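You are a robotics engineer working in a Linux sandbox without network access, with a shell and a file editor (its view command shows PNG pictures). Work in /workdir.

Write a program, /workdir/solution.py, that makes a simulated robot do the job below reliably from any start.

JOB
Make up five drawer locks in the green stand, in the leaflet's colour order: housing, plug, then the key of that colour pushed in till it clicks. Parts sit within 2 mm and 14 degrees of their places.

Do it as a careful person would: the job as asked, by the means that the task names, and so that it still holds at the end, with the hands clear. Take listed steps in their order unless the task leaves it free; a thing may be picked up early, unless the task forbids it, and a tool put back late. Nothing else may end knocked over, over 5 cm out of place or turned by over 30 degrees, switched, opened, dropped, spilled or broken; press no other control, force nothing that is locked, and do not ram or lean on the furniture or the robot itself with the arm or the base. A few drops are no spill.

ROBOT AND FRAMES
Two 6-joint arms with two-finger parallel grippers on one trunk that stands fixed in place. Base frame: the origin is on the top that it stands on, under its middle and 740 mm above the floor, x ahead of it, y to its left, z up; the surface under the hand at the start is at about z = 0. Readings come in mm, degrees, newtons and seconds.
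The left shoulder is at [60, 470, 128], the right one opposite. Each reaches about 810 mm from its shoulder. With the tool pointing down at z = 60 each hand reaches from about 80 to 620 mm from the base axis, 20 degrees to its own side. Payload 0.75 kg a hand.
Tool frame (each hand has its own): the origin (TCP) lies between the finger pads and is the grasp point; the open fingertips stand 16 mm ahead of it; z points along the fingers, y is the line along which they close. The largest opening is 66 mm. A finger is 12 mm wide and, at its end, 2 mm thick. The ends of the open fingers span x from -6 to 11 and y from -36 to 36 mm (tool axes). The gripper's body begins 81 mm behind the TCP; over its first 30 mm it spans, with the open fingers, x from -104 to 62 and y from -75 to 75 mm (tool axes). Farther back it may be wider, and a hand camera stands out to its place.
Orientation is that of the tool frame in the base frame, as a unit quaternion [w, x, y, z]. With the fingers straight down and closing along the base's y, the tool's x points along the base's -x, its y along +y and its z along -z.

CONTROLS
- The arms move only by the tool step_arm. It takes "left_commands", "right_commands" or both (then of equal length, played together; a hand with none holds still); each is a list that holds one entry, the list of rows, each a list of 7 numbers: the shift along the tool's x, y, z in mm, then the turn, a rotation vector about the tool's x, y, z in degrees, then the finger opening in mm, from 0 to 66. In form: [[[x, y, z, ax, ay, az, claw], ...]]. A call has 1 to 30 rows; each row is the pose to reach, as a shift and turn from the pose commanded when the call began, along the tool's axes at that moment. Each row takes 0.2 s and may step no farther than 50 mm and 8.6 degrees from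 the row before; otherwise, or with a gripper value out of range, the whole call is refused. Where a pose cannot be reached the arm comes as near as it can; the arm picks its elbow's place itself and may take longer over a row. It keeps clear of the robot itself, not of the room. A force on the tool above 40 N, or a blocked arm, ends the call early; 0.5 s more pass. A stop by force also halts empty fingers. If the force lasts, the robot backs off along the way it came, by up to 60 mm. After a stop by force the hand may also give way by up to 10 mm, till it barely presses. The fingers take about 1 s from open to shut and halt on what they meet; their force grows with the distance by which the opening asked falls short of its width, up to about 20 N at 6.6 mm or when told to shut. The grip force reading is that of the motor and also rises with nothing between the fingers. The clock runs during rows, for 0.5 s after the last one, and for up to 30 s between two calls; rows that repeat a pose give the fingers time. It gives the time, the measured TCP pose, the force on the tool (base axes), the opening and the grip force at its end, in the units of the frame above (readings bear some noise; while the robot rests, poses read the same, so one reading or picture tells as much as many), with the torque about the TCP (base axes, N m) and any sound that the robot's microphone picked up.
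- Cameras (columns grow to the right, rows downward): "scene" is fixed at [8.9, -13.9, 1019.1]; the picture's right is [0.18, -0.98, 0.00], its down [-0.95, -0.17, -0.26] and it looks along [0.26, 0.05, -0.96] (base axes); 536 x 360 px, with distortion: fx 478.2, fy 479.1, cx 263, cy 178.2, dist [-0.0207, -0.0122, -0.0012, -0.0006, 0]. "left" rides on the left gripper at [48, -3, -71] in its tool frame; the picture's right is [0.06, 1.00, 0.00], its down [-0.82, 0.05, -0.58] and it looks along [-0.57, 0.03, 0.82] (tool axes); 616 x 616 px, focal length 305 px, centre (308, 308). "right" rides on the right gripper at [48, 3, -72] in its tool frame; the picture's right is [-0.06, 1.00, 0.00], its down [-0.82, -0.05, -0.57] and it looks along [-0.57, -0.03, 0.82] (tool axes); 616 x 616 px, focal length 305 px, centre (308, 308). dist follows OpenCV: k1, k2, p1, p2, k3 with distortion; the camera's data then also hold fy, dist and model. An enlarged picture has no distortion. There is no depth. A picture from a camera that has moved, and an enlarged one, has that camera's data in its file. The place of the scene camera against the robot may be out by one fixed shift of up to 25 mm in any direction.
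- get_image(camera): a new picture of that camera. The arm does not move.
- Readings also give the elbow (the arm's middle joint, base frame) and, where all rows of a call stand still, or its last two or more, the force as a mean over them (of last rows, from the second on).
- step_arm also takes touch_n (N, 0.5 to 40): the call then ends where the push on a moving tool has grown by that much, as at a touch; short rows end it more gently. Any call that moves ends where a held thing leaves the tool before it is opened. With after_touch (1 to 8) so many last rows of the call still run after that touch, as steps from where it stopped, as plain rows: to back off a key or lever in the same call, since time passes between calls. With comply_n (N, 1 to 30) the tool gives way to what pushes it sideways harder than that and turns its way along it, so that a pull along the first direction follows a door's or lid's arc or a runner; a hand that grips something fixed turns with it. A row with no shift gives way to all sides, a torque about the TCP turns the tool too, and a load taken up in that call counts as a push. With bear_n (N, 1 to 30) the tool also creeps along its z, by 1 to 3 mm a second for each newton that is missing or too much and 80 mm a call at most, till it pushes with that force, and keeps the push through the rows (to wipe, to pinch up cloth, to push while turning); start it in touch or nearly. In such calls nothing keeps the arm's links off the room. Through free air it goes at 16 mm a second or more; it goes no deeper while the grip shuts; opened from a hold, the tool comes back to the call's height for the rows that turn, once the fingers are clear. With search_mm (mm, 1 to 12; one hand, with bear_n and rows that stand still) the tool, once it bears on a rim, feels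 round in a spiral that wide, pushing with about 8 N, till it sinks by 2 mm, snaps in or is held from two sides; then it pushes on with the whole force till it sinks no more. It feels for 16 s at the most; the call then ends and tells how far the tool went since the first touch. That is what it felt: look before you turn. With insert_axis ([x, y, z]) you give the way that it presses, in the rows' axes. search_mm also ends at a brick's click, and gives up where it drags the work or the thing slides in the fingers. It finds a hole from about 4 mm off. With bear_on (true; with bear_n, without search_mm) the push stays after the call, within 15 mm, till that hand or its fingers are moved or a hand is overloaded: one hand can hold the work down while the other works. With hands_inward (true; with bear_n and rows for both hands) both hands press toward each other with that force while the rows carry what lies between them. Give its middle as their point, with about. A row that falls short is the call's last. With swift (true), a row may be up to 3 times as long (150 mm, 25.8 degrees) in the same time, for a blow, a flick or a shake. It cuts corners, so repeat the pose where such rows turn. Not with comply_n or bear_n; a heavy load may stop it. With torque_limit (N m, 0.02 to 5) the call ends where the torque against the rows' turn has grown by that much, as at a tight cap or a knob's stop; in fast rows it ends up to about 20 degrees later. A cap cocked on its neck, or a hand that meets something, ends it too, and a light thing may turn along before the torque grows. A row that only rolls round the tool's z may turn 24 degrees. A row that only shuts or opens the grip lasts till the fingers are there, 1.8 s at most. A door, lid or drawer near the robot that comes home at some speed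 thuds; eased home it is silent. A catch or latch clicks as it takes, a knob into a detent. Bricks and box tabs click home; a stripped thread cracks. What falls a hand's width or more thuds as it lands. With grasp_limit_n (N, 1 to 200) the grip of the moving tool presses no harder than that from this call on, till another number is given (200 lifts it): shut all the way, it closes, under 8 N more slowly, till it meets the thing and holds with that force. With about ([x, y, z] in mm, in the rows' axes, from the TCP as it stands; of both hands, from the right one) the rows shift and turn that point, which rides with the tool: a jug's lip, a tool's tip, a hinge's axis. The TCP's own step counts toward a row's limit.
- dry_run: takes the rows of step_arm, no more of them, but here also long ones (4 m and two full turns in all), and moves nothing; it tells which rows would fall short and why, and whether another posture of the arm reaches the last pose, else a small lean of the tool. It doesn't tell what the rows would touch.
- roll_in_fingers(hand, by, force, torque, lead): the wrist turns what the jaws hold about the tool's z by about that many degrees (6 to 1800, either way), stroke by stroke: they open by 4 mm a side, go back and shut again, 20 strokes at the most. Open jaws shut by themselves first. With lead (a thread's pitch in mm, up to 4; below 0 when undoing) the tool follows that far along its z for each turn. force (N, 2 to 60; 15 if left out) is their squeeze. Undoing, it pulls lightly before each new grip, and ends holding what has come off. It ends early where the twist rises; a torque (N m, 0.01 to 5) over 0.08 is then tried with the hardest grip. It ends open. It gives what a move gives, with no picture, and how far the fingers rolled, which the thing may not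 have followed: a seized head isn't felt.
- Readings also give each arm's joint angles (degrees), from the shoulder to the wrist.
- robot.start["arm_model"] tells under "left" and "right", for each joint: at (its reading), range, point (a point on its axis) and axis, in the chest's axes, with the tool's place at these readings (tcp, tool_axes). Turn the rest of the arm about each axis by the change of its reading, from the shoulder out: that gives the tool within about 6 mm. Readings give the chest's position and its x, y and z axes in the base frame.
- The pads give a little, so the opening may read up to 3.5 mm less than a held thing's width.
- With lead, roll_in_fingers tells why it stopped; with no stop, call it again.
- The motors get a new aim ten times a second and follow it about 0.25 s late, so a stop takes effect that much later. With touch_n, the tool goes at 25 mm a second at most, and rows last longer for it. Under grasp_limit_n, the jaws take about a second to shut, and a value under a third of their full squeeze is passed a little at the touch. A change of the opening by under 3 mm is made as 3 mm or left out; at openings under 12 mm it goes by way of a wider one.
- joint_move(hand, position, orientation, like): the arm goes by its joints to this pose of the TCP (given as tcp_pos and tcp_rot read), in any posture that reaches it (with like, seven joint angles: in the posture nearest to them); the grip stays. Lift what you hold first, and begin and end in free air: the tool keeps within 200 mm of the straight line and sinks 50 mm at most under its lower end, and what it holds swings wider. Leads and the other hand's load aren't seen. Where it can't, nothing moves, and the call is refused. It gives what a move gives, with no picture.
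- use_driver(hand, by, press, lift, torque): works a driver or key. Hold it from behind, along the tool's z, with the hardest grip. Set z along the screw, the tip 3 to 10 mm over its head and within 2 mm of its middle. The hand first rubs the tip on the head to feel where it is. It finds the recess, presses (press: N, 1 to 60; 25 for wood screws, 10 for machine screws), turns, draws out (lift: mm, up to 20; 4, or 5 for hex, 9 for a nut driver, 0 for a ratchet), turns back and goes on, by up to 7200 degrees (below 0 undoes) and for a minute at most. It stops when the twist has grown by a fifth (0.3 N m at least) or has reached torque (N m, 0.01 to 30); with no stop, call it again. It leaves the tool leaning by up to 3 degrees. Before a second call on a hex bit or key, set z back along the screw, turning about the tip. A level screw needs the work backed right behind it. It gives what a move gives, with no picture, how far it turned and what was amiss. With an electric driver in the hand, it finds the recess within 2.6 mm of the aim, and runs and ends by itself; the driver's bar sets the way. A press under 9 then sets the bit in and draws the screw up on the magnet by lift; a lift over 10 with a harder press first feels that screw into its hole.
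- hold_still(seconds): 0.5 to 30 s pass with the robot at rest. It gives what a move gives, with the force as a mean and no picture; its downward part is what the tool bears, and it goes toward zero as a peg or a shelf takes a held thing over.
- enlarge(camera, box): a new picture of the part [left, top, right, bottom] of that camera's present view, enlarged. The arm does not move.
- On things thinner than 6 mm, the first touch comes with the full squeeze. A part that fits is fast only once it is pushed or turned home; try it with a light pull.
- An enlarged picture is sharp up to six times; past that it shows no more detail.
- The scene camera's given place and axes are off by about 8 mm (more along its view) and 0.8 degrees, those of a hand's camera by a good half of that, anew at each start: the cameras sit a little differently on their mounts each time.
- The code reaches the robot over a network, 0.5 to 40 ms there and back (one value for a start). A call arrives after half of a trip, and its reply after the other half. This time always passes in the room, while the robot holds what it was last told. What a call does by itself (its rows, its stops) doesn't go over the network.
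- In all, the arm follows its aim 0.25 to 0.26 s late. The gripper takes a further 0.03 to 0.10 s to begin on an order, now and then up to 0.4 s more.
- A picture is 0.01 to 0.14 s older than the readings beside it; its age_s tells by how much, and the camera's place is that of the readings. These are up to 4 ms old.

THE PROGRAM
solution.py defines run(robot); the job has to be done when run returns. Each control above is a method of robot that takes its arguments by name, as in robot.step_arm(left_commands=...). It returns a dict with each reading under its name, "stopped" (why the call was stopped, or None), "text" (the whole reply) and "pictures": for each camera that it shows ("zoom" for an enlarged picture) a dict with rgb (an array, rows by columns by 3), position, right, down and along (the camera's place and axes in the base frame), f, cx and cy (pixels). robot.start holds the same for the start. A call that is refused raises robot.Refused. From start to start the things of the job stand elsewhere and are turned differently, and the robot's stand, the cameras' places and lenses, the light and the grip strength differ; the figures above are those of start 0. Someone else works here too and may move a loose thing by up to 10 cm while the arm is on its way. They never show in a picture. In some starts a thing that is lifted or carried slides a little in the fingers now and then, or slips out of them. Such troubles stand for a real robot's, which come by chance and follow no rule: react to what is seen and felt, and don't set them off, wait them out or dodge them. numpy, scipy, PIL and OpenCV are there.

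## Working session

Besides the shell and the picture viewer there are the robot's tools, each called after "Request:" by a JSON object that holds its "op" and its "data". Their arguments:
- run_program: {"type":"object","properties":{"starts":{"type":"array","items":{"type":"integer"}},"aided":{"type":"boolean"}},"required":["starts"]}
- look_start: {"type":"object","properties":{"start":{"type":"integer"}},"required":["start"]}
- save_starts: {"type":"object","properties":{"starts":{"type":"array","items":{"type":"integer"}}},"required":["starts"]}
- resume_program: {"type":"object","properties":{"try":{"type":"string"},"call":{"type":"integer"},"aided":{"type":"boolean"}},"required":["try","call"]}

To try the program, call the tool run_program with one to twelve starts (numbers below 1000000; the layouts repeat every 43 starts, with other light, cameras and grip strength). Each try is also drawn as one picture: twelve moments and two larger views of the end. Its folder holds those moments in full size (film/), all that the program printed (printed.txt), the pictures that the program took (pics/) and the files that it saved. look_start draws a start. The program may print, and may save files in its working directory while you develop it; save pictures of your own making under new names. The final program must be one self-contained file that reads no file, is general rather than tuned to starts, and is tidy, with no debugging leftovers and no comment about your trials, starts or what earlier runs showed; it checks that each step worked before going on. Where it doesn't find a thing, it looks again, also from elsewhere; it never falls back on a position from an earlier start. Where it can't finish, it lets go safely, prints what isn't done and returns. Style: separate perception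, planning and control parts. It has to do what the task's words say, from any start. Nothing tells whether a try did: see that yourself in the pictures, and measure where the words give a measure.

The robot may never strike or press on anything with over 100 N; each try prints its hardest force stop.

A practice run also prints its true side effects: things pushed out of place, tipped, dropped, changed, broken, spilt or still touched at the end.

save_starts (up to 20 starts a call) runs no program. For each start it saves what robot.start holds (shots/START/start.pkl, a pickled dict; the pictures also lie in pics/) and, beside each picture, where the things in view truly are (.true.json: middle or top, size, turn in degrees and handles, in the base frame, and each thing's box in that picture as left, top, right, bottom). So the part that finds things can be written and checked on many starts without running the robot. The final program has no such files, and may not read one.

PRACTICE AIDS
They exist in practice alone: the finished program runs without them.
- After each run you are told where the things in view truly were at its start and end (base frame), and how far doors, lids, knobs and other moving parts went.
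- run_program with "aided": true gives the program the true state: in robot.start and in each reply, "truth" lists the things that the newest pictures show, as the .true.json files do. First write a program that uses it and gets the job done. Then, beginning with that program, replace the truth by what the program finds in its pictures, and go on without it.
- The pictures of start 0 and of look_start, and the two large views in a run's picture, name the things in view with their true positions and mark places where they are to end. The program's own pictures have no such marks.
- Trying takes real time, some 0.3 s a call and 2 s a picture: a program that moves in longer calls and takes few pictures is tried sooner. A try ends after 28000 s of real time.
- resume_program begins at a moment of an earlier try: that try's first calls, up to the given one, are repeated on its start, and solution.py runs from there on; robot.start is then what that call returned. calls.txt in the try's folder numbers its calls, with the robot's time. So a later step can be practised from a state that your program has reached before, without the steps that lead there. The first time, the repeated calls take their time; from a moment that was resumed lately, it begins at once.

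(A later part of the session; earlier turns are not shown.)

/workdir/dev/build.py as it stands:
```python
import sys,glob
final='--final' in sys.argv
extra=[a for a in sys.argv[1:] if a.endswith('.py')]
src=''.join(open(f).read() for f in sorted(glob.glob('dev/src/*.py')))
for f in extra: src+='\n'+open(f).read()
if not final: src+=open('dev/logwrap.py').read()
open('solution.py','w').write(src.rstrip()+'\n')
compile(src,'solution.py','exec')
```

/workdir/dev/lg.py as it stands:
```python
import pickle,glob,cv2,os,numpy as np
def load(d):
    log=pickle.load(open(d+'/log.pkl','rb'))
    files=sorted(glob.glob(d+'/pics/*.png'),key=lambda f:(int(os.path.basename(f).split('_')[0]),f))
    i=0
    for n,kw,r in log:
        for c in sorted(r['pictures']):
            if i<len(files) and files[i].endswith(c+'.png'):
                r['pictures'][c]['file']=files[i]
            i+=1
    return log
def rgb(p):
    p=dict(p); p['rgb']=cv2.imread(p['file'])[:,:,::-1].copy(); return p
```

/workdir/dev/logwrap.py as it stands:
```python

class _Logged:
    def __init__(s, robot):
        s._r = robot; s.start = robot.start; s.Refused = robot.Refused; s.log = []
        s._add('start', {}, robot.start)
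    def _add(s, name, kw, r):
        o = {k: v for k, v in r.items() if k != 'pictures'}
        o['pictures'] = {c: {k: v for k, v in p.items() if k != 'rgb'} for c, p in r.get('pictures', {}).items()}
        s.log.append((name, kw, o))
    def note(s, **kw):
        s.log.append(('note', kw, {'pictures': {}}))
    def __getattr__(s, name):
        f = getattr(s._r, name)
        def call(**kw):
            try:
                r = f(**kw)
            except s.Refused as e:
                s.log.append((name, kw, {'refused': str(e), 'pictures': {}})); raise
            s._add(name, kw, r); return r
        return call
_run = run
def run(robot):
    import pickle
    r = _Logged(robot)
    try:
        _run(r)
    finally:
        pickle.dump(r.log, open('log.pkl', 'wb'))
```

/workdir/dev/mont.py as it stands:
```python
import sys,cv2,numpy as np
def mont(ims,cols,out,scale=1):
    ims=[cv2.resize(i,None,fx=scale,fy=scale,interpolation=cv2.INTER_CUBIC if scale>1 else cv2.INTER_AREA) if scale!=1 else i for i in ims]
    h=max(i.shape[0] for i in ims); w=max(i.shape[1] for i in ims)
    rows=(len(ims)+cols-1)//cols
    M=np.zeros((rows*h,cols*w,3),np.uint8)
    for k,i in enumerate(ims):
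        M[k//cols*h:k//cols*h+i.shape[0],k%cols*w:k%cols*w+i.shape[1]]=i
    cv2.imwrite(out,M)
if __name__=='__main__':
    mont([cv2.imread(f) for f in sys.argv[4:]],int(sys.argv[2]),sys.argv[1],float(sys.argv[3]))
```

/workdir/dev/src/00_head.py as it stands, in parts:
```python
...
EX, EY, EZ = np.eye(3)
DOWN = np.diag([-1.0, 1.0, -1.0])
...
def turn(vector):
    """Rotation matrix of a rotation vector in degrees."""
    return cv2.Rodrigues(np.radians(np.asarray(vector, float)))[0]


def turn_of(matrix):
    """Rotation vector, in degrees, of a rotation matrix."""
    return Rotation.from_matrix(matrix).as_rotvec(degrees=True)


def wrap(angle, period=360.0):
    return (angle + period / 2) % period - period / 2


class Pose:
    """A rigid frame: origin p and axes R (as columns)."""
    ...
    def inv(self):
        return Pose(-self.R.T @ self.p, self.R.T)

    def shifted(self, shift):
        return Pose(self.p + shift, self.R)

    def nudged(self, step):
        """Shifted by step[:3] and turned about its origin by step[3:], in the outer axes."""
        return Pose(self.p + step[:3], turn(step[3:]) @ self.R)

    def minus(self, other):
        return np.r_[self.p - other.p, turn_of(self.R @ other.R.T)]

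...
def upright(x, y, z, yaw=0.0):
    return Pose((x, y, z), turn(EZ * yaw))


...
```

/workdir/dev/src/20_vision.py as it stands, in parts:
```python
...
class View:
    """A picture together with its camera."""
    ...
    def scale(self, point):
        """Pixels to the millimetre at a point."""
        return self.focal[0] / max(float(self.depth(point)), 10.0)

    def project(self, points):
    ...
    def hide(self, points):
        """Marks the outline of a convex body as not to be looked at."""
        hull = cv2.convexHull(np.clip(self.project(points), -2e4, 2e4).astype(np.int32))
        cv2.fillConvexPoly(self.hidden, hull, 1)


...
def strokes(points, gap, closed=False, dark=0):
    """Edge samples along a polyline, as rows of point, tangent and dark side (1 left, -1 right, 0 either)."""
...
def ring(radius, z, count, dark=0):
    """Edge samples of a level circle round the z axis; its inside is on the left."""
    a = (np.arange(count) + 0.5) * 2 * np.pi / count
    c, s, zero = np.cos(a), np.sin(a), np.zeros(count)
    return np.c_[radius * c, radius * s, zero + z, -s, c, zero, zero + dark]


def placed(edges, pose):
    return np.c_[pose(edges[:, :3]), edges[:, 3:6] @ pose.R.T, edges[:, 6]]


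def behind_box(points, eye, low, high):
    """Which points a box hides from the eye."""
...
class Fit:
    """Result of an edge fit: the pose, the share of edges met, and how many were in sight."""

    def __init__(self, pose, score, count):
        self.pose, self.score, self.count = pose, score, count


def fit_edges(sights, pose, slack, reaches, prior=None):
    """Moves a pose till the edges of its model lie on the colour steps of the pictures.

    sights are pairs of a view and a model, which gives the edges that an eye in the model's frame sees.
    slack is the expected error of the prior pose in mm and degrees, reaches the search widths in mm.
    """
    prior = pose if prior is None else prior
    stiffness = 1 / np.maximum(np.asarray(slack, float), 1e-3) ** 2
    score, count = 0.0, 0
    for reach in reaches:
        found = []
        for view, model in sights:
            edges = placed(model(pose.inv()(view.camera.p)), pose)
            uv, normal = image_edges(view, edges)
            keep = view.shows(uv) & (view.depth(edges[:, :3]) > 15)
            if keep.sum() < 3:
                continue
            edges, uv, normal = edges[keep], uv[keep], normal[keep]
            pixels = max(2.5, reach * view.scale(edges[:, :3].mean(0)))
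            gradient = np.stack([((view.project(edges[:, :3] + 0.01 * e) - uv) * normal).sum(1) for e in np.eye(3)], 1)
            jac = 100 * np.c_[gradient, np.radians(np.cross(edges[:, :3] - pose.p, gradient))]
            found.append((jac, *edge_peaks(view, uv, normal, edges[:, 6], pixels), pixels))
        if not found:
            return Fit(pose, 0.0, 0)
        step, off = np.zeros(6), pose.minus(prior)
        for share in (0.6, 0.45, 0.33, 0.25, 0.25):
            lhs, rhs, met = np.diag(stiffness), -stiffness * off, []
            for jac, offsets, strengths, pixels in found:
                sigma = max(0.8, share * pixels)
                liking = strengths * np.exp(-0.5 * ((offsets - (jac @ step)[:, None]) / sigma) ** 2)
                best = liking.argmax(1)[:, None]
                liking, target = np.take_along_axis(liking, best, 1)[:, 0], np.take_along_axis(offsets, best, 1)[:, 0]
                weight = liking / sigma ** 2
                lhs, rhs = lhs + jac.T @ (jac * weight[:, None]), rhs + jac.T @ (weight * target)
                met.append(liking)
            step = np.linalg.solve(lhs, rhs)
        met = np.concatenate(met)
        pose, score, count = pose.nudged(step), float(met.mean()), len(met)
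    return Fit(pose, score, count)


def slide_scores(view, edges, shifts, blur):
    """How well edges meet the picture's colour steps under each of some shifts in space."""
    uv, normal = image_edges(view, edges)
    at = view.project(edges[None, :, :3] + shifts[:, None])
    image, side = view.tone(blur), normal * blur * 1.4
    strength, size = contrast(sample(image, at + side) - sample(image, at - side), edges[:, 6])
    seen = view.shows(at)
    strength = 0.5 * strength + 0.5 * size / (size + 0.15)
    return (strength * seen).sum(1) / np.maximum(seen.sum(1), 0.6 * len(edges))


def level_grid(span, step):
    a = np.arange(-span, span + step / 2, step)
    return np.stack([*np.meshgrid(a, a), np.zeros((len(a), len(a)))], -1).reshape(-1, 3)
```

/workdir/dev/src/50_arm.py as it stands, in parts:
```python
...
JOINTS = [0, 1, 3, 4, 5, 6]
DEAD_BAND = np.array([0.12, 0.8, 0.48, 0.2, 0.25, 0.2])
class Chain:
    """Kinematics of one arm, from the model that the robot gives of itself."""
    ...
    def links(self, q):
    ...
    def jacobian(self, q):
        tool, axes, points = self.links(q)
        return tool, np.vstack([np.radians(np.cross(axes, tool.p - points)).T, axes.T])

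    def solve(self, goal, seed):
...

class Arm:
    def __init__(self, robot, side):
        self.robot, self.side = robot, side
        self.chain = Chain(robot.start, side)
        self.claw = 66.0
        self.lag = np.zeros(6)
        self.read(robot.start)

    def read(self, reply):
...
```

View /workdir/view/m1.png

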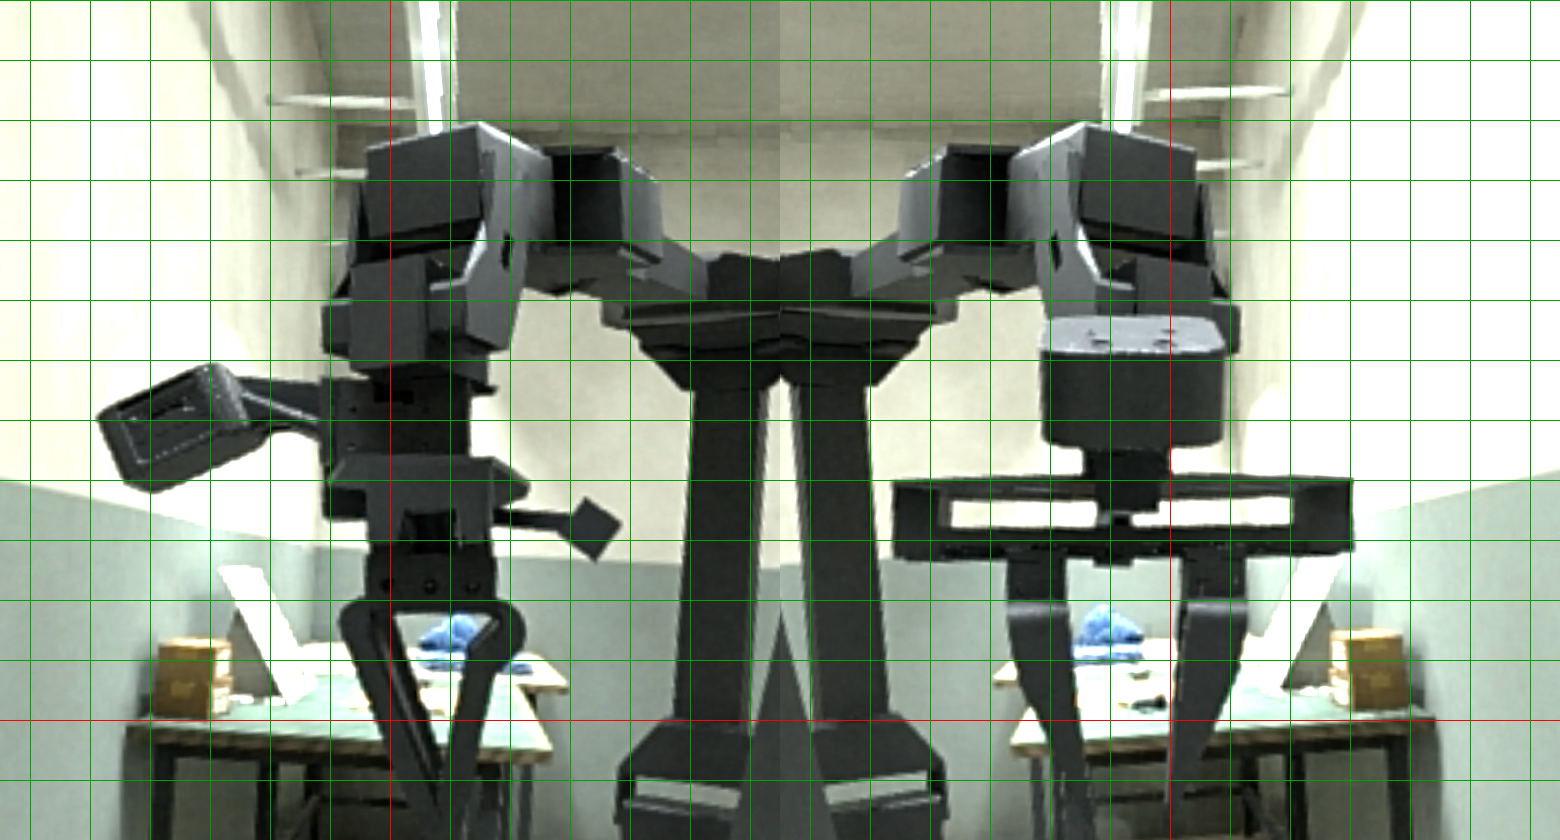

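```bash
cd /workdir
cat > dev/src/10_shapes.py <<'E'

# ---------------------------------------------------------------- the things of the job, in millimetres

COLOURS = ("red", "green", "blue", "yellow", "white")

# The stand's frame lies in the middle of its top, with x from hole 1 to hole 5.
STAND_TOP, STAND_HALF_LENGTH, STAND_HALF_WIDTH, STAND_PLATE = 44.0, 130.0, 20.0, 8.0
STAND_LEG, STAND_FOOT_END, STAND_FOOT = 12.0, 152.0, 5.0
HOLE_PITCH, HOLE_RADIUS, HOLE_FLAT = 50.0, 9.6, 8.5
HOLE_X = HOLE_PITCH * np.arange(-2, 3)
STAND_BOXES = [((-STAND_HALF_LENGTH, -STAND_HALF_WIDTH, -STAND_PLATE), (STAND_HALF_LENGTH, STAND_HALF_WIDTH, 0))] + [
    ((min(s * a, s * b), -STAND_HALF_WIDTH, -STAND_TOP), (max(s * a, s * b), STAND_HALF_WIDTH, top))
    for s in (-1, 1)
    for a, b, top in ((STAND_HALF_LENGTH - STAND_LEG, STAND_HALF_LENGTH, 0),
                      (STAND_HALF_LENGTH, STAND_FOOT_END, STAND_FOOT - STAND_TOP))]

# A finger's corners as x, distance outward from its pad, z in the tool frame.
FINGER_CORNERS = np.array([(8.6, 0, 16), (8.6, 1.7, 16), (-1.2, 0, 15.4), (-1.2, 1.7, 15.4), (11.3, 9.7, 0), (-6.8, 9.7, 0),
                           (28, 4, -42), (28, 27, -42), (-25, 6, -48), (-25, 27, -48)])
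FINGER_ROOT = np.array([(x, y, z) for x, z in ((29, -44), (27, -58), (-25, -48), (18, -70), (-18, -70)) for y in (5, 28)])


def finger_points(corners, width, side):
    return (corners + [0, width / 2, 0]) * [1, side, 1]

E
cat > dev/src/25_models.py <<'E'

# ---------------------------------------------------------------- perception: edge models


def finger_model(width):
    outline = np.array([(11.3, 9.7, 0), (8.6, 1.55, 16), (8.6, -0.1, 16), (-1.15, -0.1, 15.4), (-16.1, 4.15, -25)])
    edges = np.vstack([strokes(finger_points(outline, width, side), 1.0, dark=side) for side in (1, -1)])
    return lambda eye: edges


def flatted_ring(radius, flat, z, count):
    """Edge samples of a circle with two flats at x = +-flat."""
    edges = ring(radius, z, count)
    cut = np.abs(edges[:, 0]) > flat
    edges[cut, 0] = np.sign(edges[cut, 0]) * flat
    edges[cut, 3:6] = np.sign(edges[cut, :1]) * EY
    return edges


def stand_model(gap=3.0, filled=0):
    """Edges of the stand; the first so many holes hold a housing."""
    x, y, inner = STAND_HALF_LENGTH, STAND_HALF_WIDTH, STAND_HALF_LENGTH - STAND_LEG
    foot, floor = STAND_FOOT - STAND_TOP, -STAND_TOP
    parts = [strokes([(-x, -y, 0), (x, -y, 0), (x, y, 0), (-x, y, 0)], gap, closed=True)]
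    for s in (1, -1):
        parts.append(strokes([(-inner, s * y, floor), (-inner, s * y, -STAND_PLATE), (inner, s * y, -STAND_PLATE),
                              (inner, s * y, floor)], 1.3 * gap))
        parts.append(strokes([(s * x, -y, 0), (s * x, -y, foot), (s * STAND_FOOT_END, -y, foot),
                              (s * STAND_FOOT_END, y, foot), (s * x, y, foot), (s * x, y, 0)], gap))
    for hole in HOLE_X[filled:]:
        parts.append(placed(flatted_ring(HOLE_RADIUS, HOLE_FLAT, 0, int(np.clip(72 / gap, 12, 64))), Pose((hole, 0, 0))))
    edges = np.vstack(parts)

    def model(eye):
        return edges[~np.any([behind_box(edges[:, :3], eye, *box) for box in STAND_BOXES], 0)]

    return model

E
cat > dev/src/30_calib.py <<'E'

# ---------------------------------------------------------------- perception: calibration


def find_eye(views, widths):
    """The hand camera's true place in the tool frame, from pictures of the fingers, or None."""
    sights = [(view, finger_model(width)) for view, width in zip(views, widths)]
    steps = np.arange(-14, 14.1, 1.75)
    shifts = np.stack(np.meshgrid(steps, steps, steps), -1).reshape(-1, 3)
    scores = sum(slide_scores(view, model(None)[::3], shifts, 1.2 * view.scale(16 * EZ)) for view, model in sights)
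    fit = fit_edges(sights, Pose(shifts[scores.argmax()]), [4, 4, 4, 0.3, 0.3, 0.3], [3, 2, 1.5, 1, 0.6, 0.4], Pose())
    return fit.pose.inv() * views[0].camera if fit.score > 0.6 else None


def search_stand(view, guess, span, swing, filled=0):
    """Looks for the stand within span mm and swing degrees of a guess."""
    coarse, shifts = stand_model(8.0, filled), level_grid(span, 3.0)
    blur = max(0.8, 1.5 * view.scale(guess.p))
    starts = []
    for yaw in np.arange(-swing, swing + 1, 2.5):
        pose = guess.nudged(np.r_[0, 0, 0, 0, 0, yaw])
        scores = slide_scores(view, placed(coarse(pose.inv()(view.camera.p)), pose), shifts, blur)
        starts.append((scores.max(), pose.shifted(shifts[scores.argmax()])))
    starts.sort(key=lambda start: -start[0])
    fits = [fit_edges([(view, stand_model(3.0, filled))], pose, [15, 15, 12, 3, 3, 4], [8, 6, 5, 4, 3, 2, 1.5, 1])
            for _, pose in starts[:3]]
    return max(fits, key=lambda fit: fit.score * min(fit.count, 300))


class Calibration:
    """The stand's place and the errors of the joint readings, from all sightings of the stand so far."""

    def __init__(self, arms):
        self.arms = arms
        self.sightings = []
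        self.state = np.zeros(3 + 9 * len(arms))
        self.spread = np.r_[1e3, 1e3, 1e2, np.tile([1.5, 1.0, 1.0, 2.0, 1.5, 2.0, 0.3, 0.3, 0.3], len(arms))]

    @property
    def stand(self):
        return upright(self.state[0], self.state[1], STAND_TOP, self.state[2])

    def add(self, arm, view, fit):
        if not self.sightings:
            self.state[:3] = *fit.pose.p[:2], fit.pose.yaw
        lever = np.eye(6)
        lever[:3, 3:] = np.radians(np.cross(np.eye(3), fit.pose.p - view.camera.p)).T
        noise = 9 * np.linalg.inv(fit.information) + lever @ np.diag([0.4] * 3 + [0.1] * 3) ** 2 @ lever.T
        self.sightings.append((arm, arm.q.copy(), view.camera.inv() * fit.pose, np.linalg.inv(noise)))
        for _ in range(2):
            self.improve()

    def improve(self):
        lhs, rhs = np.diag(self.spread ** -2.0), -self.state / self.spread ** 2
        for arm, q, seen, weight in self.sightings:
            first = 3 + 9 * self.arms.index(arm)
            tool, axes, points = arm.chain.links(q + self.state[first:first + 6])
            stand = tool * arm.eye.twisted(self.state[first + 6:first + 9]) * seen
            axes, points = np.vstack([axes, tool.R.T]), np.vstack([points, np.tile(tool(FINGERTIP), (3, 1))])
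            jac = np.zeros((6, len(self.state)))
            jac[[0, 1, 5], [0, 1, 2]] = -1
            jac[:, first:first + 9] = np.vstack([np.radians(np.cross(axes, stand.p - points)).T, axes.T])
            error = stand.minus(self.stand)
            trusted = weight / (1 + error @ weight @ error / 60)
            lhs, rhs = lhs + jac.T @ trusted @ jac, rhs - jac.T @ trusted @ error
        self.state = self.state + np.linalg.solve(lhs, rhs)
        for k, arm in enumerate(self.arms):
            arm.offset, arm.eye.twist = np.split(self.state[3 + 9 * k:12 + 9 * k], [6])


class Eye:
    """A hand camera's place in the tool frame: as the robot gives it, and as it was measured."""

    def __init__(self, given):
        self.given = self.measured = given
        self.twist = np.zeros(3)

    def twisted(self, twist):
        return Pose(FINGERTIP, turn(twist)) * self.measured.shifted(-FINGERTIP)

    @property
    def pose(self):
        return self.twisted(self.twist)

E
python3 - <<'E'
import re
p='/workdir/dev/src/20_vision.py'; s=open(p).read()
s=s.replace('''    def __init__(self, pose, score, count):
        self.pose, self.score, self.count = pose, score, count
''','''    def __init__(self, pose, score=0.0, count=0, information=None):
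        self.pose, self.score, self.count, self.information = pose, score, count, information
''').replace("return Fit(pose, 0.0, 0)","return Fit(pose)").replace("    score, count = 0.0, 0\n","    fit = Fit(pose)\n").replace('''        pose, score, count = pose.nudged(step), float(met.mean()), len(met)
    return Fit(pose, score, count)''','''        pose = pose.nudged(step)
        fit = Fit(pose, float(met.mean()), len(met), lhs)
    return fit''')
open(p,'w').write(s)
p='/workdir/dev/src/10_shapes.py'; s=open(p).read()
s=s.replace("FINGER_ROOT =","FINGERTIP = np.array([3.7, 0.0, 16.0])\nFINGER_ROOT =")
open(p,'w').write(s)
p='/workdir/dev/src/50_arm.py'; s=open(p).read()
s=s[:s.index('class Arm:')].rstrip()+'''

    def reach(self, goal):
        """Joint angles for a pose in the arm's usual posture, or None."""
        wrist = goal(-200 * EZ) - self.points[1]
        if not 110 < np.linalg.norm(wrist) < 600:
            return None
        seed = np.array([0.0, 10.0, 75.0, 0.0, 85.0, 0.0])
        out = self.pose(seed).p - self.points[0]
        seed[0] = wrap(np.degrees(np.arctan2(wrist[1], wrist[0]) - np.arctan2(out[1], out[0]))) * np.sign(self.axes[0, 2])
        tool, axes, _ = self.links(seed)
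        seed[5] = turn_of(goal.R @ tool.R.T) @ axes[5]
        q = self.solve(goal, seed)
        if q is None:
            return None
        q[5] = wrap(q[5])
        return q if np.all(q > self.low + 5) and np.all(q < self.high - 5) and q[4] > 12 else None


class Arm:
    """One arm with its gripper and camera. q are the motors' readings, q + offset the true joint angles."""

    def __init__(self, robot, side):
        self.robot, self.side = robot, side
        self.sign = 1 if side == "left" else -1
        self.chain = Chain(robot.start, side)
        self.claw = 66.0
        self.lag, self.offset = np.zeros(6), np.zeros(6)
        self.read(robot.start)
        self.eye = Eye(self.chain.pose(self.q).inv() * View(robot.start["pictures"][side]).camera)

    @property
    def pose(self):
        return self.chain.pose(self.q + self.offset)

    def read(self, reply):
        self.reply = reply
        w, x, y, z = reply[self.side + "_tcp_rot"]
        read = Pose(reply[self.side + "_tcp_pos"], Rotation.from_quat([x, y, z, w]).as_matrix())
        q = np.array(reply[self.side + "_joint angles"])[JOINTS]
        tool, jac = self.chain.jacobian(q)
        self.q = q + np.linalg.solve(jac.T @ jac + np.eye(6), jac.T @ read.minus(tool))
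        self.width = reply[self.side + "_grip_width"]
        self.force = np.array(reply[self.side + "_contact_force"])

    def look(self, at=None, size=None):
        """A picture from the hand; with a point and a size in mm, an enlarged one of that spot."""
        if at is None:
            picture = self.robot.get_image(camera=self.side)["pictures"][self.side]
        else:
            whole = View(self.robot.start["pictures"][self.side])
            whole.camera = self.pose * self.eye.pose
            half = int(np.clip(size / 2 * whole.scale(at), whole.size[0] / 12, whole.size[0] / 2))
            u, v = np.clip(whole.project(at), half, whole.size - half).astype(int).tolist()
            picture = self.robot.enlarge(camera=self.side, box=[u - half, v - half, u + half, v + half])["pictures"]["zoom"]
        view = View(picture)
        q = self.chain.solve(view.camera * self.eye.given.inv(), self.q)
        if q is not None:
            self.lag, self.q = self.lag + self.q - q, q
        view.camera = self.pose * self.eye.pose
        for side in (1, -1):
            for corners in (FINGER_CORNERS, FINGER_ROOT):
                view.hide(self.pose(finger_points(corners, self.width, side)))
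        margin = 2 * int(0.25 * view.scale(self.pose(FINGERTIP))) + 3
        view.hidden = cv2.dilate(view.hidden, np.ones((margin, margin), np.uint8))
        return view

    def send(self, aims, claw=None, **options):
        """Plays rows whose aims are given as motor angles."""
        if claw is not None:
            self.claw = float(claw)
        back = self.chain.pose(self.q + self.lag).inv()
        rows = []
        for aim in aims:
            step = back * self.chain.pose(aim)
            rows.append([float(v) for v in (*step.p, *turn_of(step.R), self.claw)])
        before = self.q
        reply = self.robot.step_arm(**{self.side + "_commands": [rows]}, **options)
        self.read(reply)
        moved = self.q - before
        trust = np.clip((np.abs(moved) - 0.1) / 3.0, 0, 1) * 0.7 + 0.3 * (np.abs(moved) > 0.1)
        self.lag = aims[-1] - self.q
        self.lag += trust * (np.sign(moved) * DEAD_BAND - self.lag)
        return reply

    def grip(self, opening, **options):
        return self.send([self.q + self.lag] * 3, opening, **options)

    def line(self, goal, step=35.0, swing=6.5):
        start = self.pose
        gap = goal.minus(start)
        n = int(max(1, np.ceil(np.linalg.norm(gap[:3]) / step), np.ceil(np.linalg.norm(gap[3:]) / swing)))
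        path = [self.q + self.offset]
        for k in range(1, n + 1):
            path.append(self.chain.solve(start.nudged(gap * k / n), path[-1]))
        return path

    def arc(self, q):
        """True joint angles along the straight way to q in joint space, a row apart."""
        start = self.q + self.offset
        fine = [self.chain.pose(start + t * (q - start)) for t in np.linspace(0, 1, 13)]
        gaps = np.array([b.minus(a) for a, b in zip(fine, fine[1:])])
        n = 12 * max(np.linalg.norm(gaps[:, :3], axis=1).max() / 33, np.linalg.norm(gaps[:, 3:], axis=1).max() / 6.3)
        return list(np.linspace(start, q, int(np.ceil(n)) + 1 + (n < 1)))

    def follow(self, path, claw=None, **options):
        for first in range(0, len(path) - 1, 28):
            lag, aims = self.lag.copy(), []
            piece = path[first:first + 29]
            for a, b in zip(piece, piece[1:]):
                way = np.sign(b - a) * (np.abs(b - a) > 0.02)
                lag += way * np.maximum(0.85 * DEAD_BAND - way * lag, 0)
                aims.append(b - self.offset + lag)
            reply = self.send(aims + aims[-1:], claw, **options)
        return reply

    def go(self, goal, claw=None, step=35.0, **options):
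        return self.follow(self.line(goal, step), claw, **options)

    def swing(self, goal, claw=None):
        return self.follow(self.arc(self.chain.reach(goal)), claw)

'''
open(p,'w').write(s)
E
cat > dev/xc.py <<'E'
np.set_printoptions(suppress=True,precision=2,linewidth=150)
def tp(x,y,z,yaw=0,tx=0,ty=0): return Pose((x,y,z),turn([tx,ty,0])@turn(EZ*yaw)@DOWN)
def viewpoint(arm,target,distance,R,up=24):
    cam=arm.eye.pose; d=cam.R@[0,-np.sin(np.radians(up)),np.cos(np.radians(up))]
    return Pose(np.array(target)-R@(cam.p+distance*d),R)
def park(A): A.swing(tp(270,A.sign*480,240),claw=66)
def calibrate(robot):
    L=Arm(robot,'left'); R=Arm(robot,'right'); C=Calibration([L,R])
    park(R)
    for A in (L,R):
        A.swing(tp(250,A.sign*70,210,0,0,-12))
        vs=[];ws=[]
        for w in (24,66):
            A.grip(w); v=A.look(A.pose([3,0,5]),60) if w<30 else A.look()
            v.camera=A.eye.given; v.hidden[:]=0; vs.append(v); ws.append(A.width)
        A.eye.measured=find_eye(vs,ws)
        v=A.look()
        f=search_stand(v,C.stand,40,7.5) if C.sightings else search_stand(v,upright(260,0,STAND_TOP,-90),150,10)
        C.add(A,v,f)
        for (along,dist,yaw,tx,ty) in [(-40,230,0,-15,0),(-80,170,60,-10,-10),(-90,170,-60,-15,10),(-60,150,0,-5,15),(-110,150,20,15,-10),(-20,170,-20,-30,-5),(-100,130,0,-10,0)]:
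            t=C.stand([along*A.sign,0,0]); q=None
            for extra in (0,10,20,30):
                g=viewpoint(A,t,dist,tp(0,0,0,yaw*A.sign,(tx-extra)*A.sign,ty).R); q=A.chain.reach(g)
                if q is not None and q[2]>25: break
            if q is None or g.p[2]<85: continue
            A.follow(A.arc(q)); v=A.look(); f=search_stand(v,C.stand,15,2.5); e=f.pose.minus(C.stand)
            if f.score>0.5: C.add(A,v,f)
            robot.note(cal=(A.side,f.score,f.count,e))
        A.go(A.pose.shifted([0,0,70])); park(A)
    return L,R,C
E
cat > dev/x3.py <<'E'
def run(robot):
    L,R,C=calibrate(robot)
    print(C.state)
    def rec(A,v,**k): robot.note(cam=(v.camera.p,v.camera.R),tool=(A.pose.p,A.pose.R),width=A.width,side=A.side,stand=(C.stand.p,C.stand.R),**k)
    truth={}
    def seen(r):
        for t in r.get('truth',[]): truth[t['name'],tuple(t['centre'])]=t
    # survey
    for A,pts in ((R,[(130,-90),(230,-330),(330,-330),(400,-300),(330,-90),(230,-90)]),(L,[(130,130),(230,130),(330,130),(410,130),(410,380),(330,380),(230,380),(170,310)])):
        for x,y in pts:
            A.swing(tp(x,y,170,0,0,-8)); rec(A,A.look(),kind='survey'); seen(robot.log[-2][2])
        if A is R:
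            A.swing(tp(260,-120,230,0,0,-50)); rec(A,A.look(),kind='leaflet');seen(robot.log[-2][2])
        park(A)
    for t in truth.values():
        if 'plug' in t['name'] and 'holder' not in t['name'] or 'housing' in t['name']:
            c=np.array(t['centre']); 
            if c[1]<-20: continue
            for dist,up,yaw,ty in ((135,12,0,0),(150,-10,40,0)):
                g=viewpoint(L,c,dist,tp(0,0,0,yaw,-10 if c[1]<100 else 0,ty).R,up)
                if g.p[2]<75: g.p[2]=75
                q=L.chain.reach(g)
                if q is None or g.p[0]>400: continue
                L.follow(L.arc(q)); rec(L,L.look(c,55),kind='part',truth=t)
            L.go(L.pose.shifted([0,0,30]))
    park(L)
    robot.note(truths=list(truth.values()))
E
python3 dev/build.py dev/xc.py dev/x3.py
```

```text
(no output)
```

Request:
{"op": "run_program", "data": {"starts": [6,17], "aided": true}}

```text
start 6: the program ran to its end; ended at 167 s after 123 calls; force stops 0; side effects: none; picture: runs/010_start6/film.png
truly, at the start (base frame, mm): drawer lock housing middle [141.0, 222.0, 12.0], turned 135.0 degrees; green-capped plug middle [250.0, 423.0, 17.0], turned -89.0 degrees; drawer lock housing middle [282.0, 472.0, 12.0], turned -39.0 degrees; blue-capped plug middle [206.0, 163.0, 23.0], turned -42.0 degrees; drawer lock housing middle [248.0, 343.0, 10.0], turned -91.0 degrees; white-capped plug middle [132.0, 352.0, 7.0], turned -126.0 degrees; drawer lock housing middle [303.0, 0.0, 12.0], turned 73.0 degrees; red-capped plug middle [206.0, 443.0, 17.0], turned -173.0 degrees; drawer lock housing middle [312.0, -61.0, 12.0], turned 60.0 degrees; yellow-capped plug middle [278.0, 183.0, 17.0], turned -19.0 degrees; green key middle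 [262.0, -236.0, 31.0], turned -92.0 degrees; blue key middle [259.0, -344.0, 31.0], turned -92.0 degrees; white key middle [261.0, -272.0, 31.0], turned -92.0 degrees; red key middle [263.0, -200.0, 31.0], turned -92.0 degrees; yellow key middle [260.0, -308.0, 31.0], turned -92.0 degrees; leaflet middle [477.0, -81.0, 133.0], turned -86.0 degrees
truly, at the end (base frame, mm): drawer lock housing middle [141.0, 222.0, 12.0], turned 135.0 degrees; green-capped plug middle [250.0, 423.0, 17.0], turned -89.0 degrees; drawer lock housing middle [282.0, 472.0, 12.0], turned -39.0 degrees; blue-capped plug middle [206.0, 163.0, 23.0], turned -42.0 degrees; drawer lock housing middle [248.0, 343.0, 10.0], turned -91.0 degrees; white-capped plug middle [132.0, 352.0, 7.0], turned -126.0 degrees; drawer lock housing middle [303.0, 0.0, 12.0], turned 73.0 degrees; red-capped plug middle [206.0, 443.0, 17.0], turned -173.0 degrees; drawer lock housing middle [312.0, -61.0, 12.0], turned 60.0 degrees; yellow-capped plug middle [278.0, 183.0, 17.0], turned -19.0 degrees; green key middle [262.0, -236.0, 31.0], turned -92.0 degrees; blue key middle [259.0, -344.0, 31.0], turned -92.0 degrees; white key middle [261.0, -272.0, 31.0], turned -92.0 degrees; red key middle [263.0, -200.0, 31.0], turned -92.0 degrees; yellow key middle [260.0, -308.0, 31.0], turned -92.0 degrees; plug holder middle [285.0, 310.0, 12.0], turned -90.0 degrees
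[232.55 -73.49 -85.5   -2.8   -0.14   0.26   2.64   0.95  -0.68   0.02   0.62  -0.01  -0.33  -2.17   0.51   2.33   3.75  -3.26  -0.03   0.09  -0.07]

start 17: the program crashed; ended at 66 s after 43 calls; force stops 0; side effects: none; picture: runs/010_start17/film.png
truly, at the start (base frame, mm): drawer lock housing middle [343.0, 320.0, 12.0], turned 107.0 degrees; green-capped plug middle [230.0, 330.0, 17.0], turned 73.0 degrees; drawer lock housing middle [113.0, 83.0, 12.0], turned 146.0 degrees; blue-capped plug middle [186.0, 211.0, 29.0], turned 45.0 degrees; drawer lock housing middle [217.0, 96.0, 10.0], turned 0.0 degrees; white-capped plug middle [229.0, 139.0, 29.0], turned 157.0 degrees; drawer lock housing middle [304.0, 58.0, 12.0], turned -121.0 degrees; red-capped plug middle [89.0, 6.0, 17.0], turned 121.0 degrees; drawer lock housing middle [182.0, -10.0, 12.0], turned -99.0 degrees; yellow-capped plug middle [111.0, 332.0, 7.0], turned -163.0 degrees; green key middle [118.0, -226.0, 31.0], turned -123.0 degrees; blue key middle [59.0, -316.0, 31.0], turned -123.0 degrees; white key middle [99.0, -256.0, 31.0], turned -123.0 degrees; red key middle [138.0, -195.0, 31.0], turned -123.0 degrees; yellow key middle [79.0, -286.0, 31.0], turned -123.0 degrees; leaflet middle [501.0, -142.0, 133.0], turned -90.0 degrees
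truly, at the end (base frame, mm): drawer lock housing middle [343.0, 320.0, 12.0], turned 107.0 degrees; green-capped plug middle [230.0, 330.0, 17.0], turned 73.0 degrees; drawer lock housing middle [113.0, 83.0, 12.0], turned 146.0 degrees; blue-capped plug middle [186.0, 211.0, 29.0], turned 45.0 degrees; drawer lock housing middle [217.0, 96.0, 10.0], turned 0.0 degrees; white-capped plug middle [229.0, 139.0, 29.0], turned 157.0 degrees; drawer lock housing middle [304.0, 58.0, 12.0], turned -121.0 degrees; red-capped plug middle [89.0, 6.0, 17.0], turned 121.0 degrees; drawer lock housing middle [182.0, -10.0, 12.0], turned -99.0 degrees; yellow-capped plug middle [111.0, 332.0, 7.0], turned -163.0 degrees; green key middle [118.0, -226.0, 31.0], turned -123.0 degrees; blue key middle [59.0, -316.0, 31.0], turned -123.0 degrees; white key middle [99.0, -256.0, 31.0], turned -123.0 degrees; red key middle [138.0, -195.0, 31.0], turned -123.0 degrees; yellow key middle [79.0, -286.0, 31.0], turned -123.0 degrees; plug holder middle [285.0, 210.0, 12.0], turned -90.0 degrees
Traceback (most recent call last):
  File "solution.py", line 666, in run
    _run(r)
    ~~~~^^^
  File "solution.py", line 615, in run
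    L,R,C=calibrate(robot)
          ~~~~~~~~~^^^^^^^
  File "solution.py", line 611, in calibrate
    A.go(A.pose.shifted([0,0,70])); park(A)
    ~~~~^^^^^^^^^^^^^^^^^^^^^^^^^^
  File "solution.py", line 577, in go
    return self.follow(self.line(goal, step), claw, **options)
           ~~~~~~~~~~~^^^^^^^^^^^^^^^^^^^^^^^^^^^^^^^^^^^^^^^^
  File "solution.py", line 570, in follow
    way = np.sign(b - a) * (np.abs(b - a) > 0.02)
                  ~~^~~
TypeError: unsupported operand type(s) for -: 'NoneType' and 'float'
```

```bash
cd /workdir; cat > dev/t6.py <<'E'
from tools import *
log=lg.load(sys.argv[1]); ims=[]
for n,kw,r in log:
    if 'cal' in kw: print(kw['cal'])
    if n=='get_image' and len(ims)<8: ims.append(cv2.imread(list(r['pictures'].values())[0]['file']))
mont(ims,4,'view/m1.png',0.6)
E
python3 dev/t6.py runs/010_start6
```

```text
('left', 0.4195344775645401, 345, array([-6.13,  2.21,  0.27, -1.54, -4.35, -0.11]))
('left', 0.6702879137054851, 230, array([ 2.35,  3.91, -3.58,  0.3 ,  3.4 ,  0.73]))
('left', 0.5051894422887161, 457, array([-1.72,  1.49,  0.48,  0.89, -3.43, -0.15]))
('left', 0.46806376821182333, 268, array([-1.26, -0.47,  0.76,  0.85,  1.66, -0.34]))
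('left', 0.44650622475196283, 244, array([ 0.63, 18.55, -1.35,  0.65,  1.99,  0.46]))
('left', 0.4470785911705105, 415, array([-1.98,  0.68, -0.41,  0.03,  2.42, -0.32]))
('left', 0.6784073021954538, 290, array([ 0.73, -0.46, -0.16,  0.14, -1.42, -0.03]))
('right', 0.33978928817343007, 454, array([ 11.11,   3.3 ,   1.03,   3.57, -11.91,   4.23]))
('right', 0.29806036945167974, 258, array([ 16.36, -20.09,   3.33,   7.69, -12.97,   4.31]))
('right', 0.24452705863996163, 291, array([ 3.24, -6.77,  3.91, -0.07, -2.4 ,  2.93]))
('right', 0.27697350823083156, 246, array([ 14.69, -17.63,   9.26,   0.48,  -0.53,   3.26]))
('right', 0.14870563822005536, 243, array([ 16.47, -15.58,   3.66,  -1.47,  -0.74,   1.27]))
('right', 0.16589630024049956, 441, array([-11.43,  11.32,   2.39,   1.04,  -5.84,  -3.91]))
('right', 0.15807941948219006, 273, array([ 15.49, -11.41,   8.96,   1.3 ,   2.44,   2.28]))
```

View /workdir/view/m1.png

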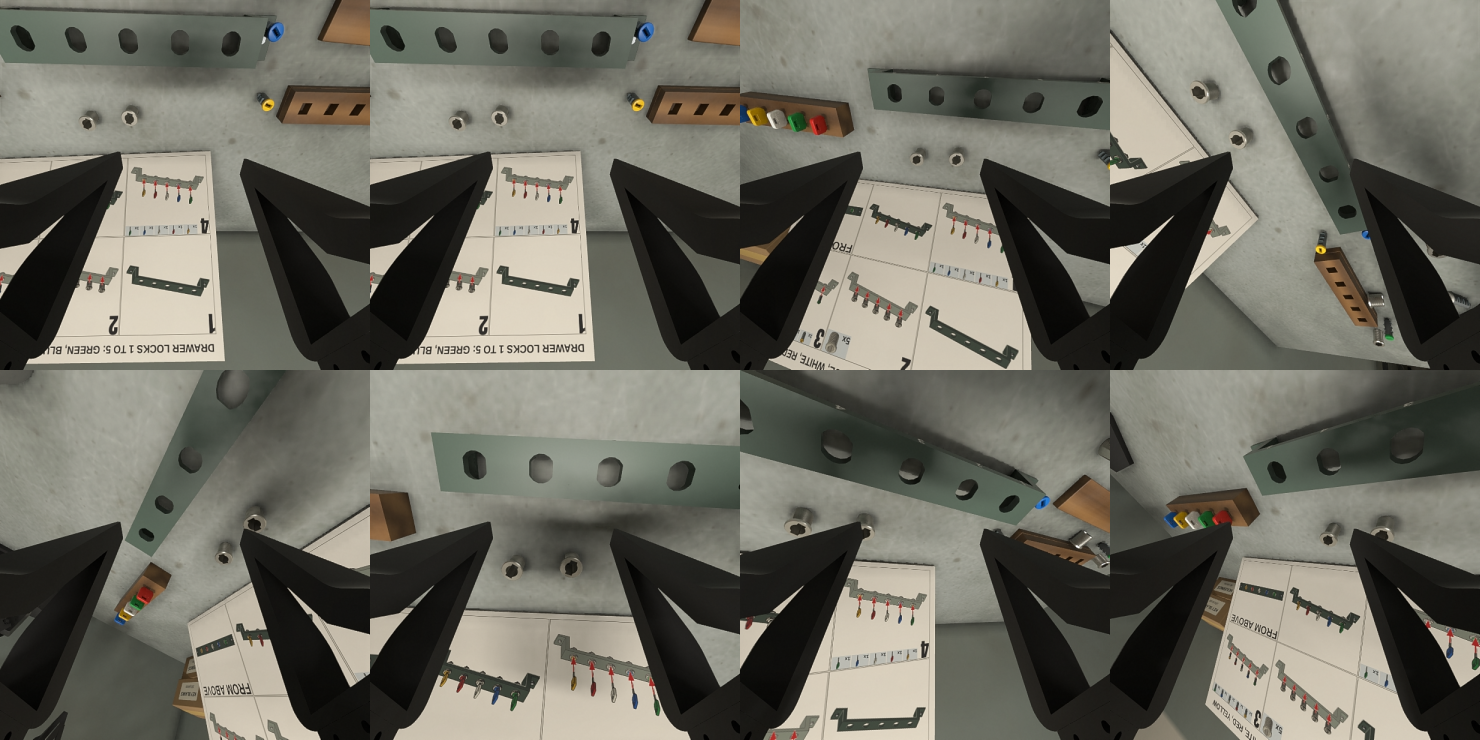

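```bash
cd /workdir; python3 - <<'E'
p='/workdir/dev/src/20_vision.py'; s=open(p).read()
s=s.replace("return (strength * seen).sum(1) / np.maximum(seen.sum(1), 0.6 * len(edges))","return ((strength - 0.2) * seen).mean(1)")
s=s.replace('''        self.pose, self.score, self.count, self.information = pose, score, count, information
''','''        self.pose, self.score, self.count, self.information = pose, score, count, information

    @property
    def evidence(self):
        return (self.score - 0.3) * self.count
''')
open(p,'w').write(s)
p='/workdir/dev/src/30_calib.py'; s=open(p).read()
a=s.index("    fits = [fit_edges([(view, stand_model(3.0"); b=s.index("class Calibration")
s=s[:a]+'''    poses = [pose for _, pose in starts[:3]]
    poses += [poses[0] * Pose((x, 0, 0)) for x in HOLE_X if 0 < abs(x) <= span]
    sights = [(view, stand_model(3.0, filled))]
    fits = [fit_edges(sights, pose, [15, 15, 12, 3, 3, 4], [8, 6, 5, 4, 3, 2, 1.5, 1]) for pose in poses]
    return max(fits, key=lambda fit: fit.evidence)


'''+s[b:]
open(p,'w').write(s)
p='/workdir/dev/xc.py'; s=open(p).read()
s=s.replace("A.swing(tp(250,A.sign*70,210,0,0,-12))","A.swing(viewpoint(A,C.stand.p if C.sightings else [240,0,44],270,tp(0,0,0,0,-12*A.sign,0).R))")
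s=s.replace('''        f=search_stand(v,C.stand,40,7.5) if C.sightings else search_stand(v,upright(260,0,STAND_TOP,-90),150,10)
''','''        if C.sightings: f=search_stand(v,C.stand,40,7.5)
        else:
            f=search_stand(v,upright(250,0,STAND_TOP,-90),130,10)
            A.swing(viewpoint(A,f.pose.p,250,tp(0,0,0,0,-25*A.sign,0).R)); v=A.look(); f=search_stand(v,f.pose,100,5)
''').replace("A.go(A.pose.shifted([0,0,70])); park(A)","park(A)").replace("-12*A.sign,0).R))","-25*A.sign,0).R))")
open(p,'w').write(s)
E
sed -i 's/            L.go(L.pose.shifted(\[0,0,30\]))//' dev/x3.py; python3 dev/build.py dev/xc.py dev/x3.py
```

```text
(no output)
```

Request:
{"op": "run_program", "data": {"starts": [6,17], "aided": true}}

```text
start 6: the program ran to its end; ended at 160 s after 114 calls; force stops 0; side effects: none; picture: runs/011_start6/film.png
truly, at the start (base frame, mm): drawer lock housing middle [141.0, 222.0, 12.0], turned 135.0 degrees; green-capped plug middle [250.0, 423.0, 17.0], turned -89.0 degrees; drawer lock housing middle [282.0, 472.0, 12.0], turned -39.0 degrees; blue-capped plug middle [206.0, 163.0, 23.0], turned -42.0 degrees; drawer lock housing middle [248.0, 343.0, 10.0], turned -91.0 degrees; white-capped plug middle [132.0, 352.0, 7.0], turned -126.0 degrees; drawer lock housing middle [303.0, 0.0, 12.0], turned 73.0 degrees; red-capped plug middle [206.0, 443.0, 17.0], turned -173.0 degrees; drawer lock housing middle [312.0, -61.0, 12.0], turned 60.0 degrees; yellow-capped plug middle [278.0, 183.0, 17.0], turned -19.0 degrees; green key middle [262.0, -236.0, 31.0], turned -92.0 degrees; blue key middle [259.0, -344.0, 31.0], turned -92.0 degrees; white key middle [261.0, -272.0, 31.0], turned -92.0 degrees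; red key middle [263.0, -200.0, 31.0], turned -92.0 degrees; yellow key middle [260.0, -308.0, 31.0], turned -92.0 degrees; leaflet middle [477.0, -81.0, 133.0], turned -86.0 degrees
truly, at the end (base frame, mm): drawer lock housing middle [141.0, 222.0, 12.0], turned 135.0 degrees; green-capped plug middle [250.0, 423.0, 17.0], turned -89.0 degrees; drawer lock housing middle [282.0, 472.0, 12.0], turned -39.0 degrees; blue-capped plug middle [206.0, 163.0, 23.0], turned -42.0 degrees; drawer lock housing middle [248.0, 343.0, 10.0], turned -91.0 degrees; white-capped plug middle [132.0, 352.0, 7.0], turned -126.0 degrees; drawer lock housing middle [303.0, 0.0, 12.0], turned 73.0 degrees; red-capped plug middle [206.0, 443.0, 17.0], turned -173.0 degrees; drawer lock housing middle [312.0, -61.0, 12.0], turned 60.0 degrees; yellow-capped plug middle [278.0, 183.0, 17.0], turned -19.0 degrees; green key middle [262.0, -236.0, 31.0], turned -92.0 degrees; blue key middle [259.0, -344.0, 31.0], turned -92.0 degrees; white key middle [261.0, -272.0, 31.0], turned -92.0 degrees; red key middle [263.0, -200.0, 31.0], turned -92.0 degrees; yellow key middle [260.0, -308.0, 31.0], turned -92.0 degrees; plug holder middle [285.0, 310.0, 12.0], turned -90.0 degrees
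[229.35  25.64 -87.9   -2.64  -0.06   0.11   1.66   0.44  -2.81   0.2    0.06   0.06  -7.3   -2.27   2.78   9.29   2.26  -6.33  -0.66   0.34  -0.13]

start 17: the program ran to its end; ended at 155 s after 118 calls; force stops 0; side effects: none; picture: runs/011_start17/film.png
truly, at the start (base frame, mm): drawer lock housing middle [343.0, 320.0, 12.0], turned 107.0 degrees; green-capped plug middle [230.0, 330.0, 17.0], turned 73.0 degrees; drawer lock housing middle [113.0, 83.0, 12.0], turned 146.0 degrees; blue-capped plug middle [186.0, 211.0, 29.0], turned 45.0 degrees; drawer lock housing middle [217.0, 96.0, 10.0], turned 0.0 degrees; white-capped plug middle [229.0, 139.0, 29.0], turned 157.0 degrees; drawer lock housing middle [304.0, 58.0, 12.0], turned -121.0 degrees; red-capped plug middle [89.0, 6.0, 17.0], turned 121.0 degrees; drawer lock housing middle [182.0, -10.0, 12.0], turned -99.0 degrees; yellow-capped plug middle [111.0, 332.0, 7.0], turned -163.0 degrees; green key middle [118.0, -226.0, 31.0], turned -123.0 degrees; blue key middle [59.0, -316.0, 31.0], turned -123.0 degrees; white key middle [99.0, -256.0, 31.0], turned -123.0 degrees; red key middle [138.0, -195.0, 31.0], turned -123.0 degrees; yellow key middle [79.0, -286.0, 31.0], turned -123.0 degrees; leaflet middle [501.0, -142.0, 133.0], turned -90.0 degrees
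truly, at the end (base frame, mm): drawer lock housing middle [343.0, 320.0, 12.0], turned 107.0 degrees; green-capped plug middle [230.0, 330.0, 17.0], turned 73.0 degrees; drawer lock housing middle [113.0, 83.0, 12.0], turned 146.0 degrees; blue-capped plug middle [186.0, 211.0, 29.0], turned 45.0 degrees; drawer lock housing middle [217.0, 96.0, 10.0], turned 0.0 degrees; white-capped plug middle [229.0, 139.0, 29.0], turned 157.0 degrees; drawer lock housing middle [304.0, 58.0, 12.0], turned -121.0 degrees; red-capped plug middle [89.0, 6.0, 17.0], turned 121.0 degrees; drawer lock housing middle [182.0, -10.0, 12.0], turned -99.0 degrees; yellow-capped plug middle [111.0, 332.0, 7.0], turned -163.0 degrees; green key middle [118.0, -226.0, 31.0], turned -123.0 degrees; blue key middle [59.0, -316.0, 31.0], turned -123.0 degrees; white key middle [99.0, -256.0, 31.0], turned -123.0 degrees; red key middle [138.0, -195.0, 31.0], turned -123.0 degrees; yellow key middle [79.0, -286.0, 31.0], turned -123.0 degrees; sealed carton middle [570.0, -546.0, 98.0], turned -91.0 degrees
[208.63 -80.83 -90.     0.43   0.5   -0.16  -1.01   1.39   0.25  -0.02   0.09   0.     1.13   0.66  -0.23  -2.73   1.29   0.44  -0.13  -0.13  -0.01]
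```

```bash
cd /workdir; python3 dev/t6.py runs/011_start6;python3 dev/t6.py runs/011_start17
```

```text
('left', 0.7354976677727848, 458, array([ 1.92,  0.05, -0.02,  0.03, -0.28,  0.09]))
('left', 0.7356432205131656, 225, array([ 1.57, -0.53, -0.49, -0.3 ,  0.51,  0.19]))
('left', 0.8135196176591883, 359, array([ 1.84,  0.56, -1.19, -0.3 , -0.53,  0.15]))
('left', 0.7157929956326545, 266, array([-0.06, -0.45,  1.18,  0.15,  0.31,  0.01]))
('left', 0.7243616387166845, 215, array([ 0.49, -0.16, -0.93,  0.34, -0.53,  0.12]))
('left', 0.7349342244067014, 435, array([-0.16,  0.43, -0.35, -0.08, -0.19, -0.03]))
('left', 0.7873813942678141, 283, array([ 0.17,  0.19, -0.13,  0.04, -1.12, -0.02]))
('right', 0.3396433355703258, 459, array([ 10.02,  13.25, -10.67,  -0.07,  -0.67,   0.11]))
('right', 0.4851876370989115, 257, array([  9.5 , -15.06,   4.09,  -4.5 ,  -9.73,  -1.56]))
('right', 0.3998263002946273, 411, array([-3.45, 18.25, -9.3 ,  2.67, -3.62,  0.68]))
('right', 0.6136976603261115, 303, array([  3.61,  20.15, -20.73,  -8.8 ,  -2.91,  -0.52]))
('right', 0.29123049330024914, 225, array([  5.23, -12.28,  13.67,   3.83, -15.66,  -1.02]))
('right', 0.3372635265575349, 410, array([-2.65, -4.1 ,  1.94, -2.91, -9.71, -0.19]))
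('right', 0.5178419507688501, 274, array([  5.96,   8.95, -13.96,  -6.42,  -3.89,  -1.35]))
('left', 0.6611444332115135, 458, array([-0.17,  0.22, -0.27, -0.03,  0.15, -0.03]))
('left', 0.6636161020386806, 220, array([ 0.62,  0.57, -1.05,  0.  ,  0.76,  0.12]))
('left', 0.7706102237279423, 373, array([ 0.57,  0.01, -1.19, -0.23,  0.42,  0.1 ]))
('left', 0.7098241086483321, 269, array([ 0.02, -0.45,  0.22,  0.18,  0.66, -0.05]))
('left', 0.6584894088908928, 217, array([ 0.6 , -0.08, -0.01,  0.1 , -0.02,  0.08]))
('left', 0.6806214907552971, 435, array([-0.08, -0.1 , -0.1 , -0.04,  0.17, -0.03]))
('left', 0.7299387781210271, 282, array([-0.47,  0.08,  0.13, -0.1 , -1.31, -0.14]))
('right', 0.696404574906171, 458, array([ 0.11, -0.02, -0.78,  0.19,  0.23,  0.05]))
('right', 0.763031077518913, 224, array([ 0.64,  0.33, -1.09, -0.08,  1.31, -0.25]))
('right', 0.7963527822236536, 327, array([ 2.15, -0.33, -0.43,  0.61,  0.77, -0.09]))
('right', 0.6921454692729565, 271, array([ 0.51,  0.02, -0.17, -0.4 ,  0.53,  0.02]))
('right', 0.6771667032254595, 217, array([ 0.47,  0.63, -0.48, -0.15, -0.44,  0.04]))
('right', 0.7394435746492903, 430, array([-0.6 , -0.19, -0.24,  0.27,  0.37,  0.07]))
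('right', 0.7583956566539476, 280, array([-0.28, -0.13,  0.23, -0.02, -0.79,  0.09]))
```

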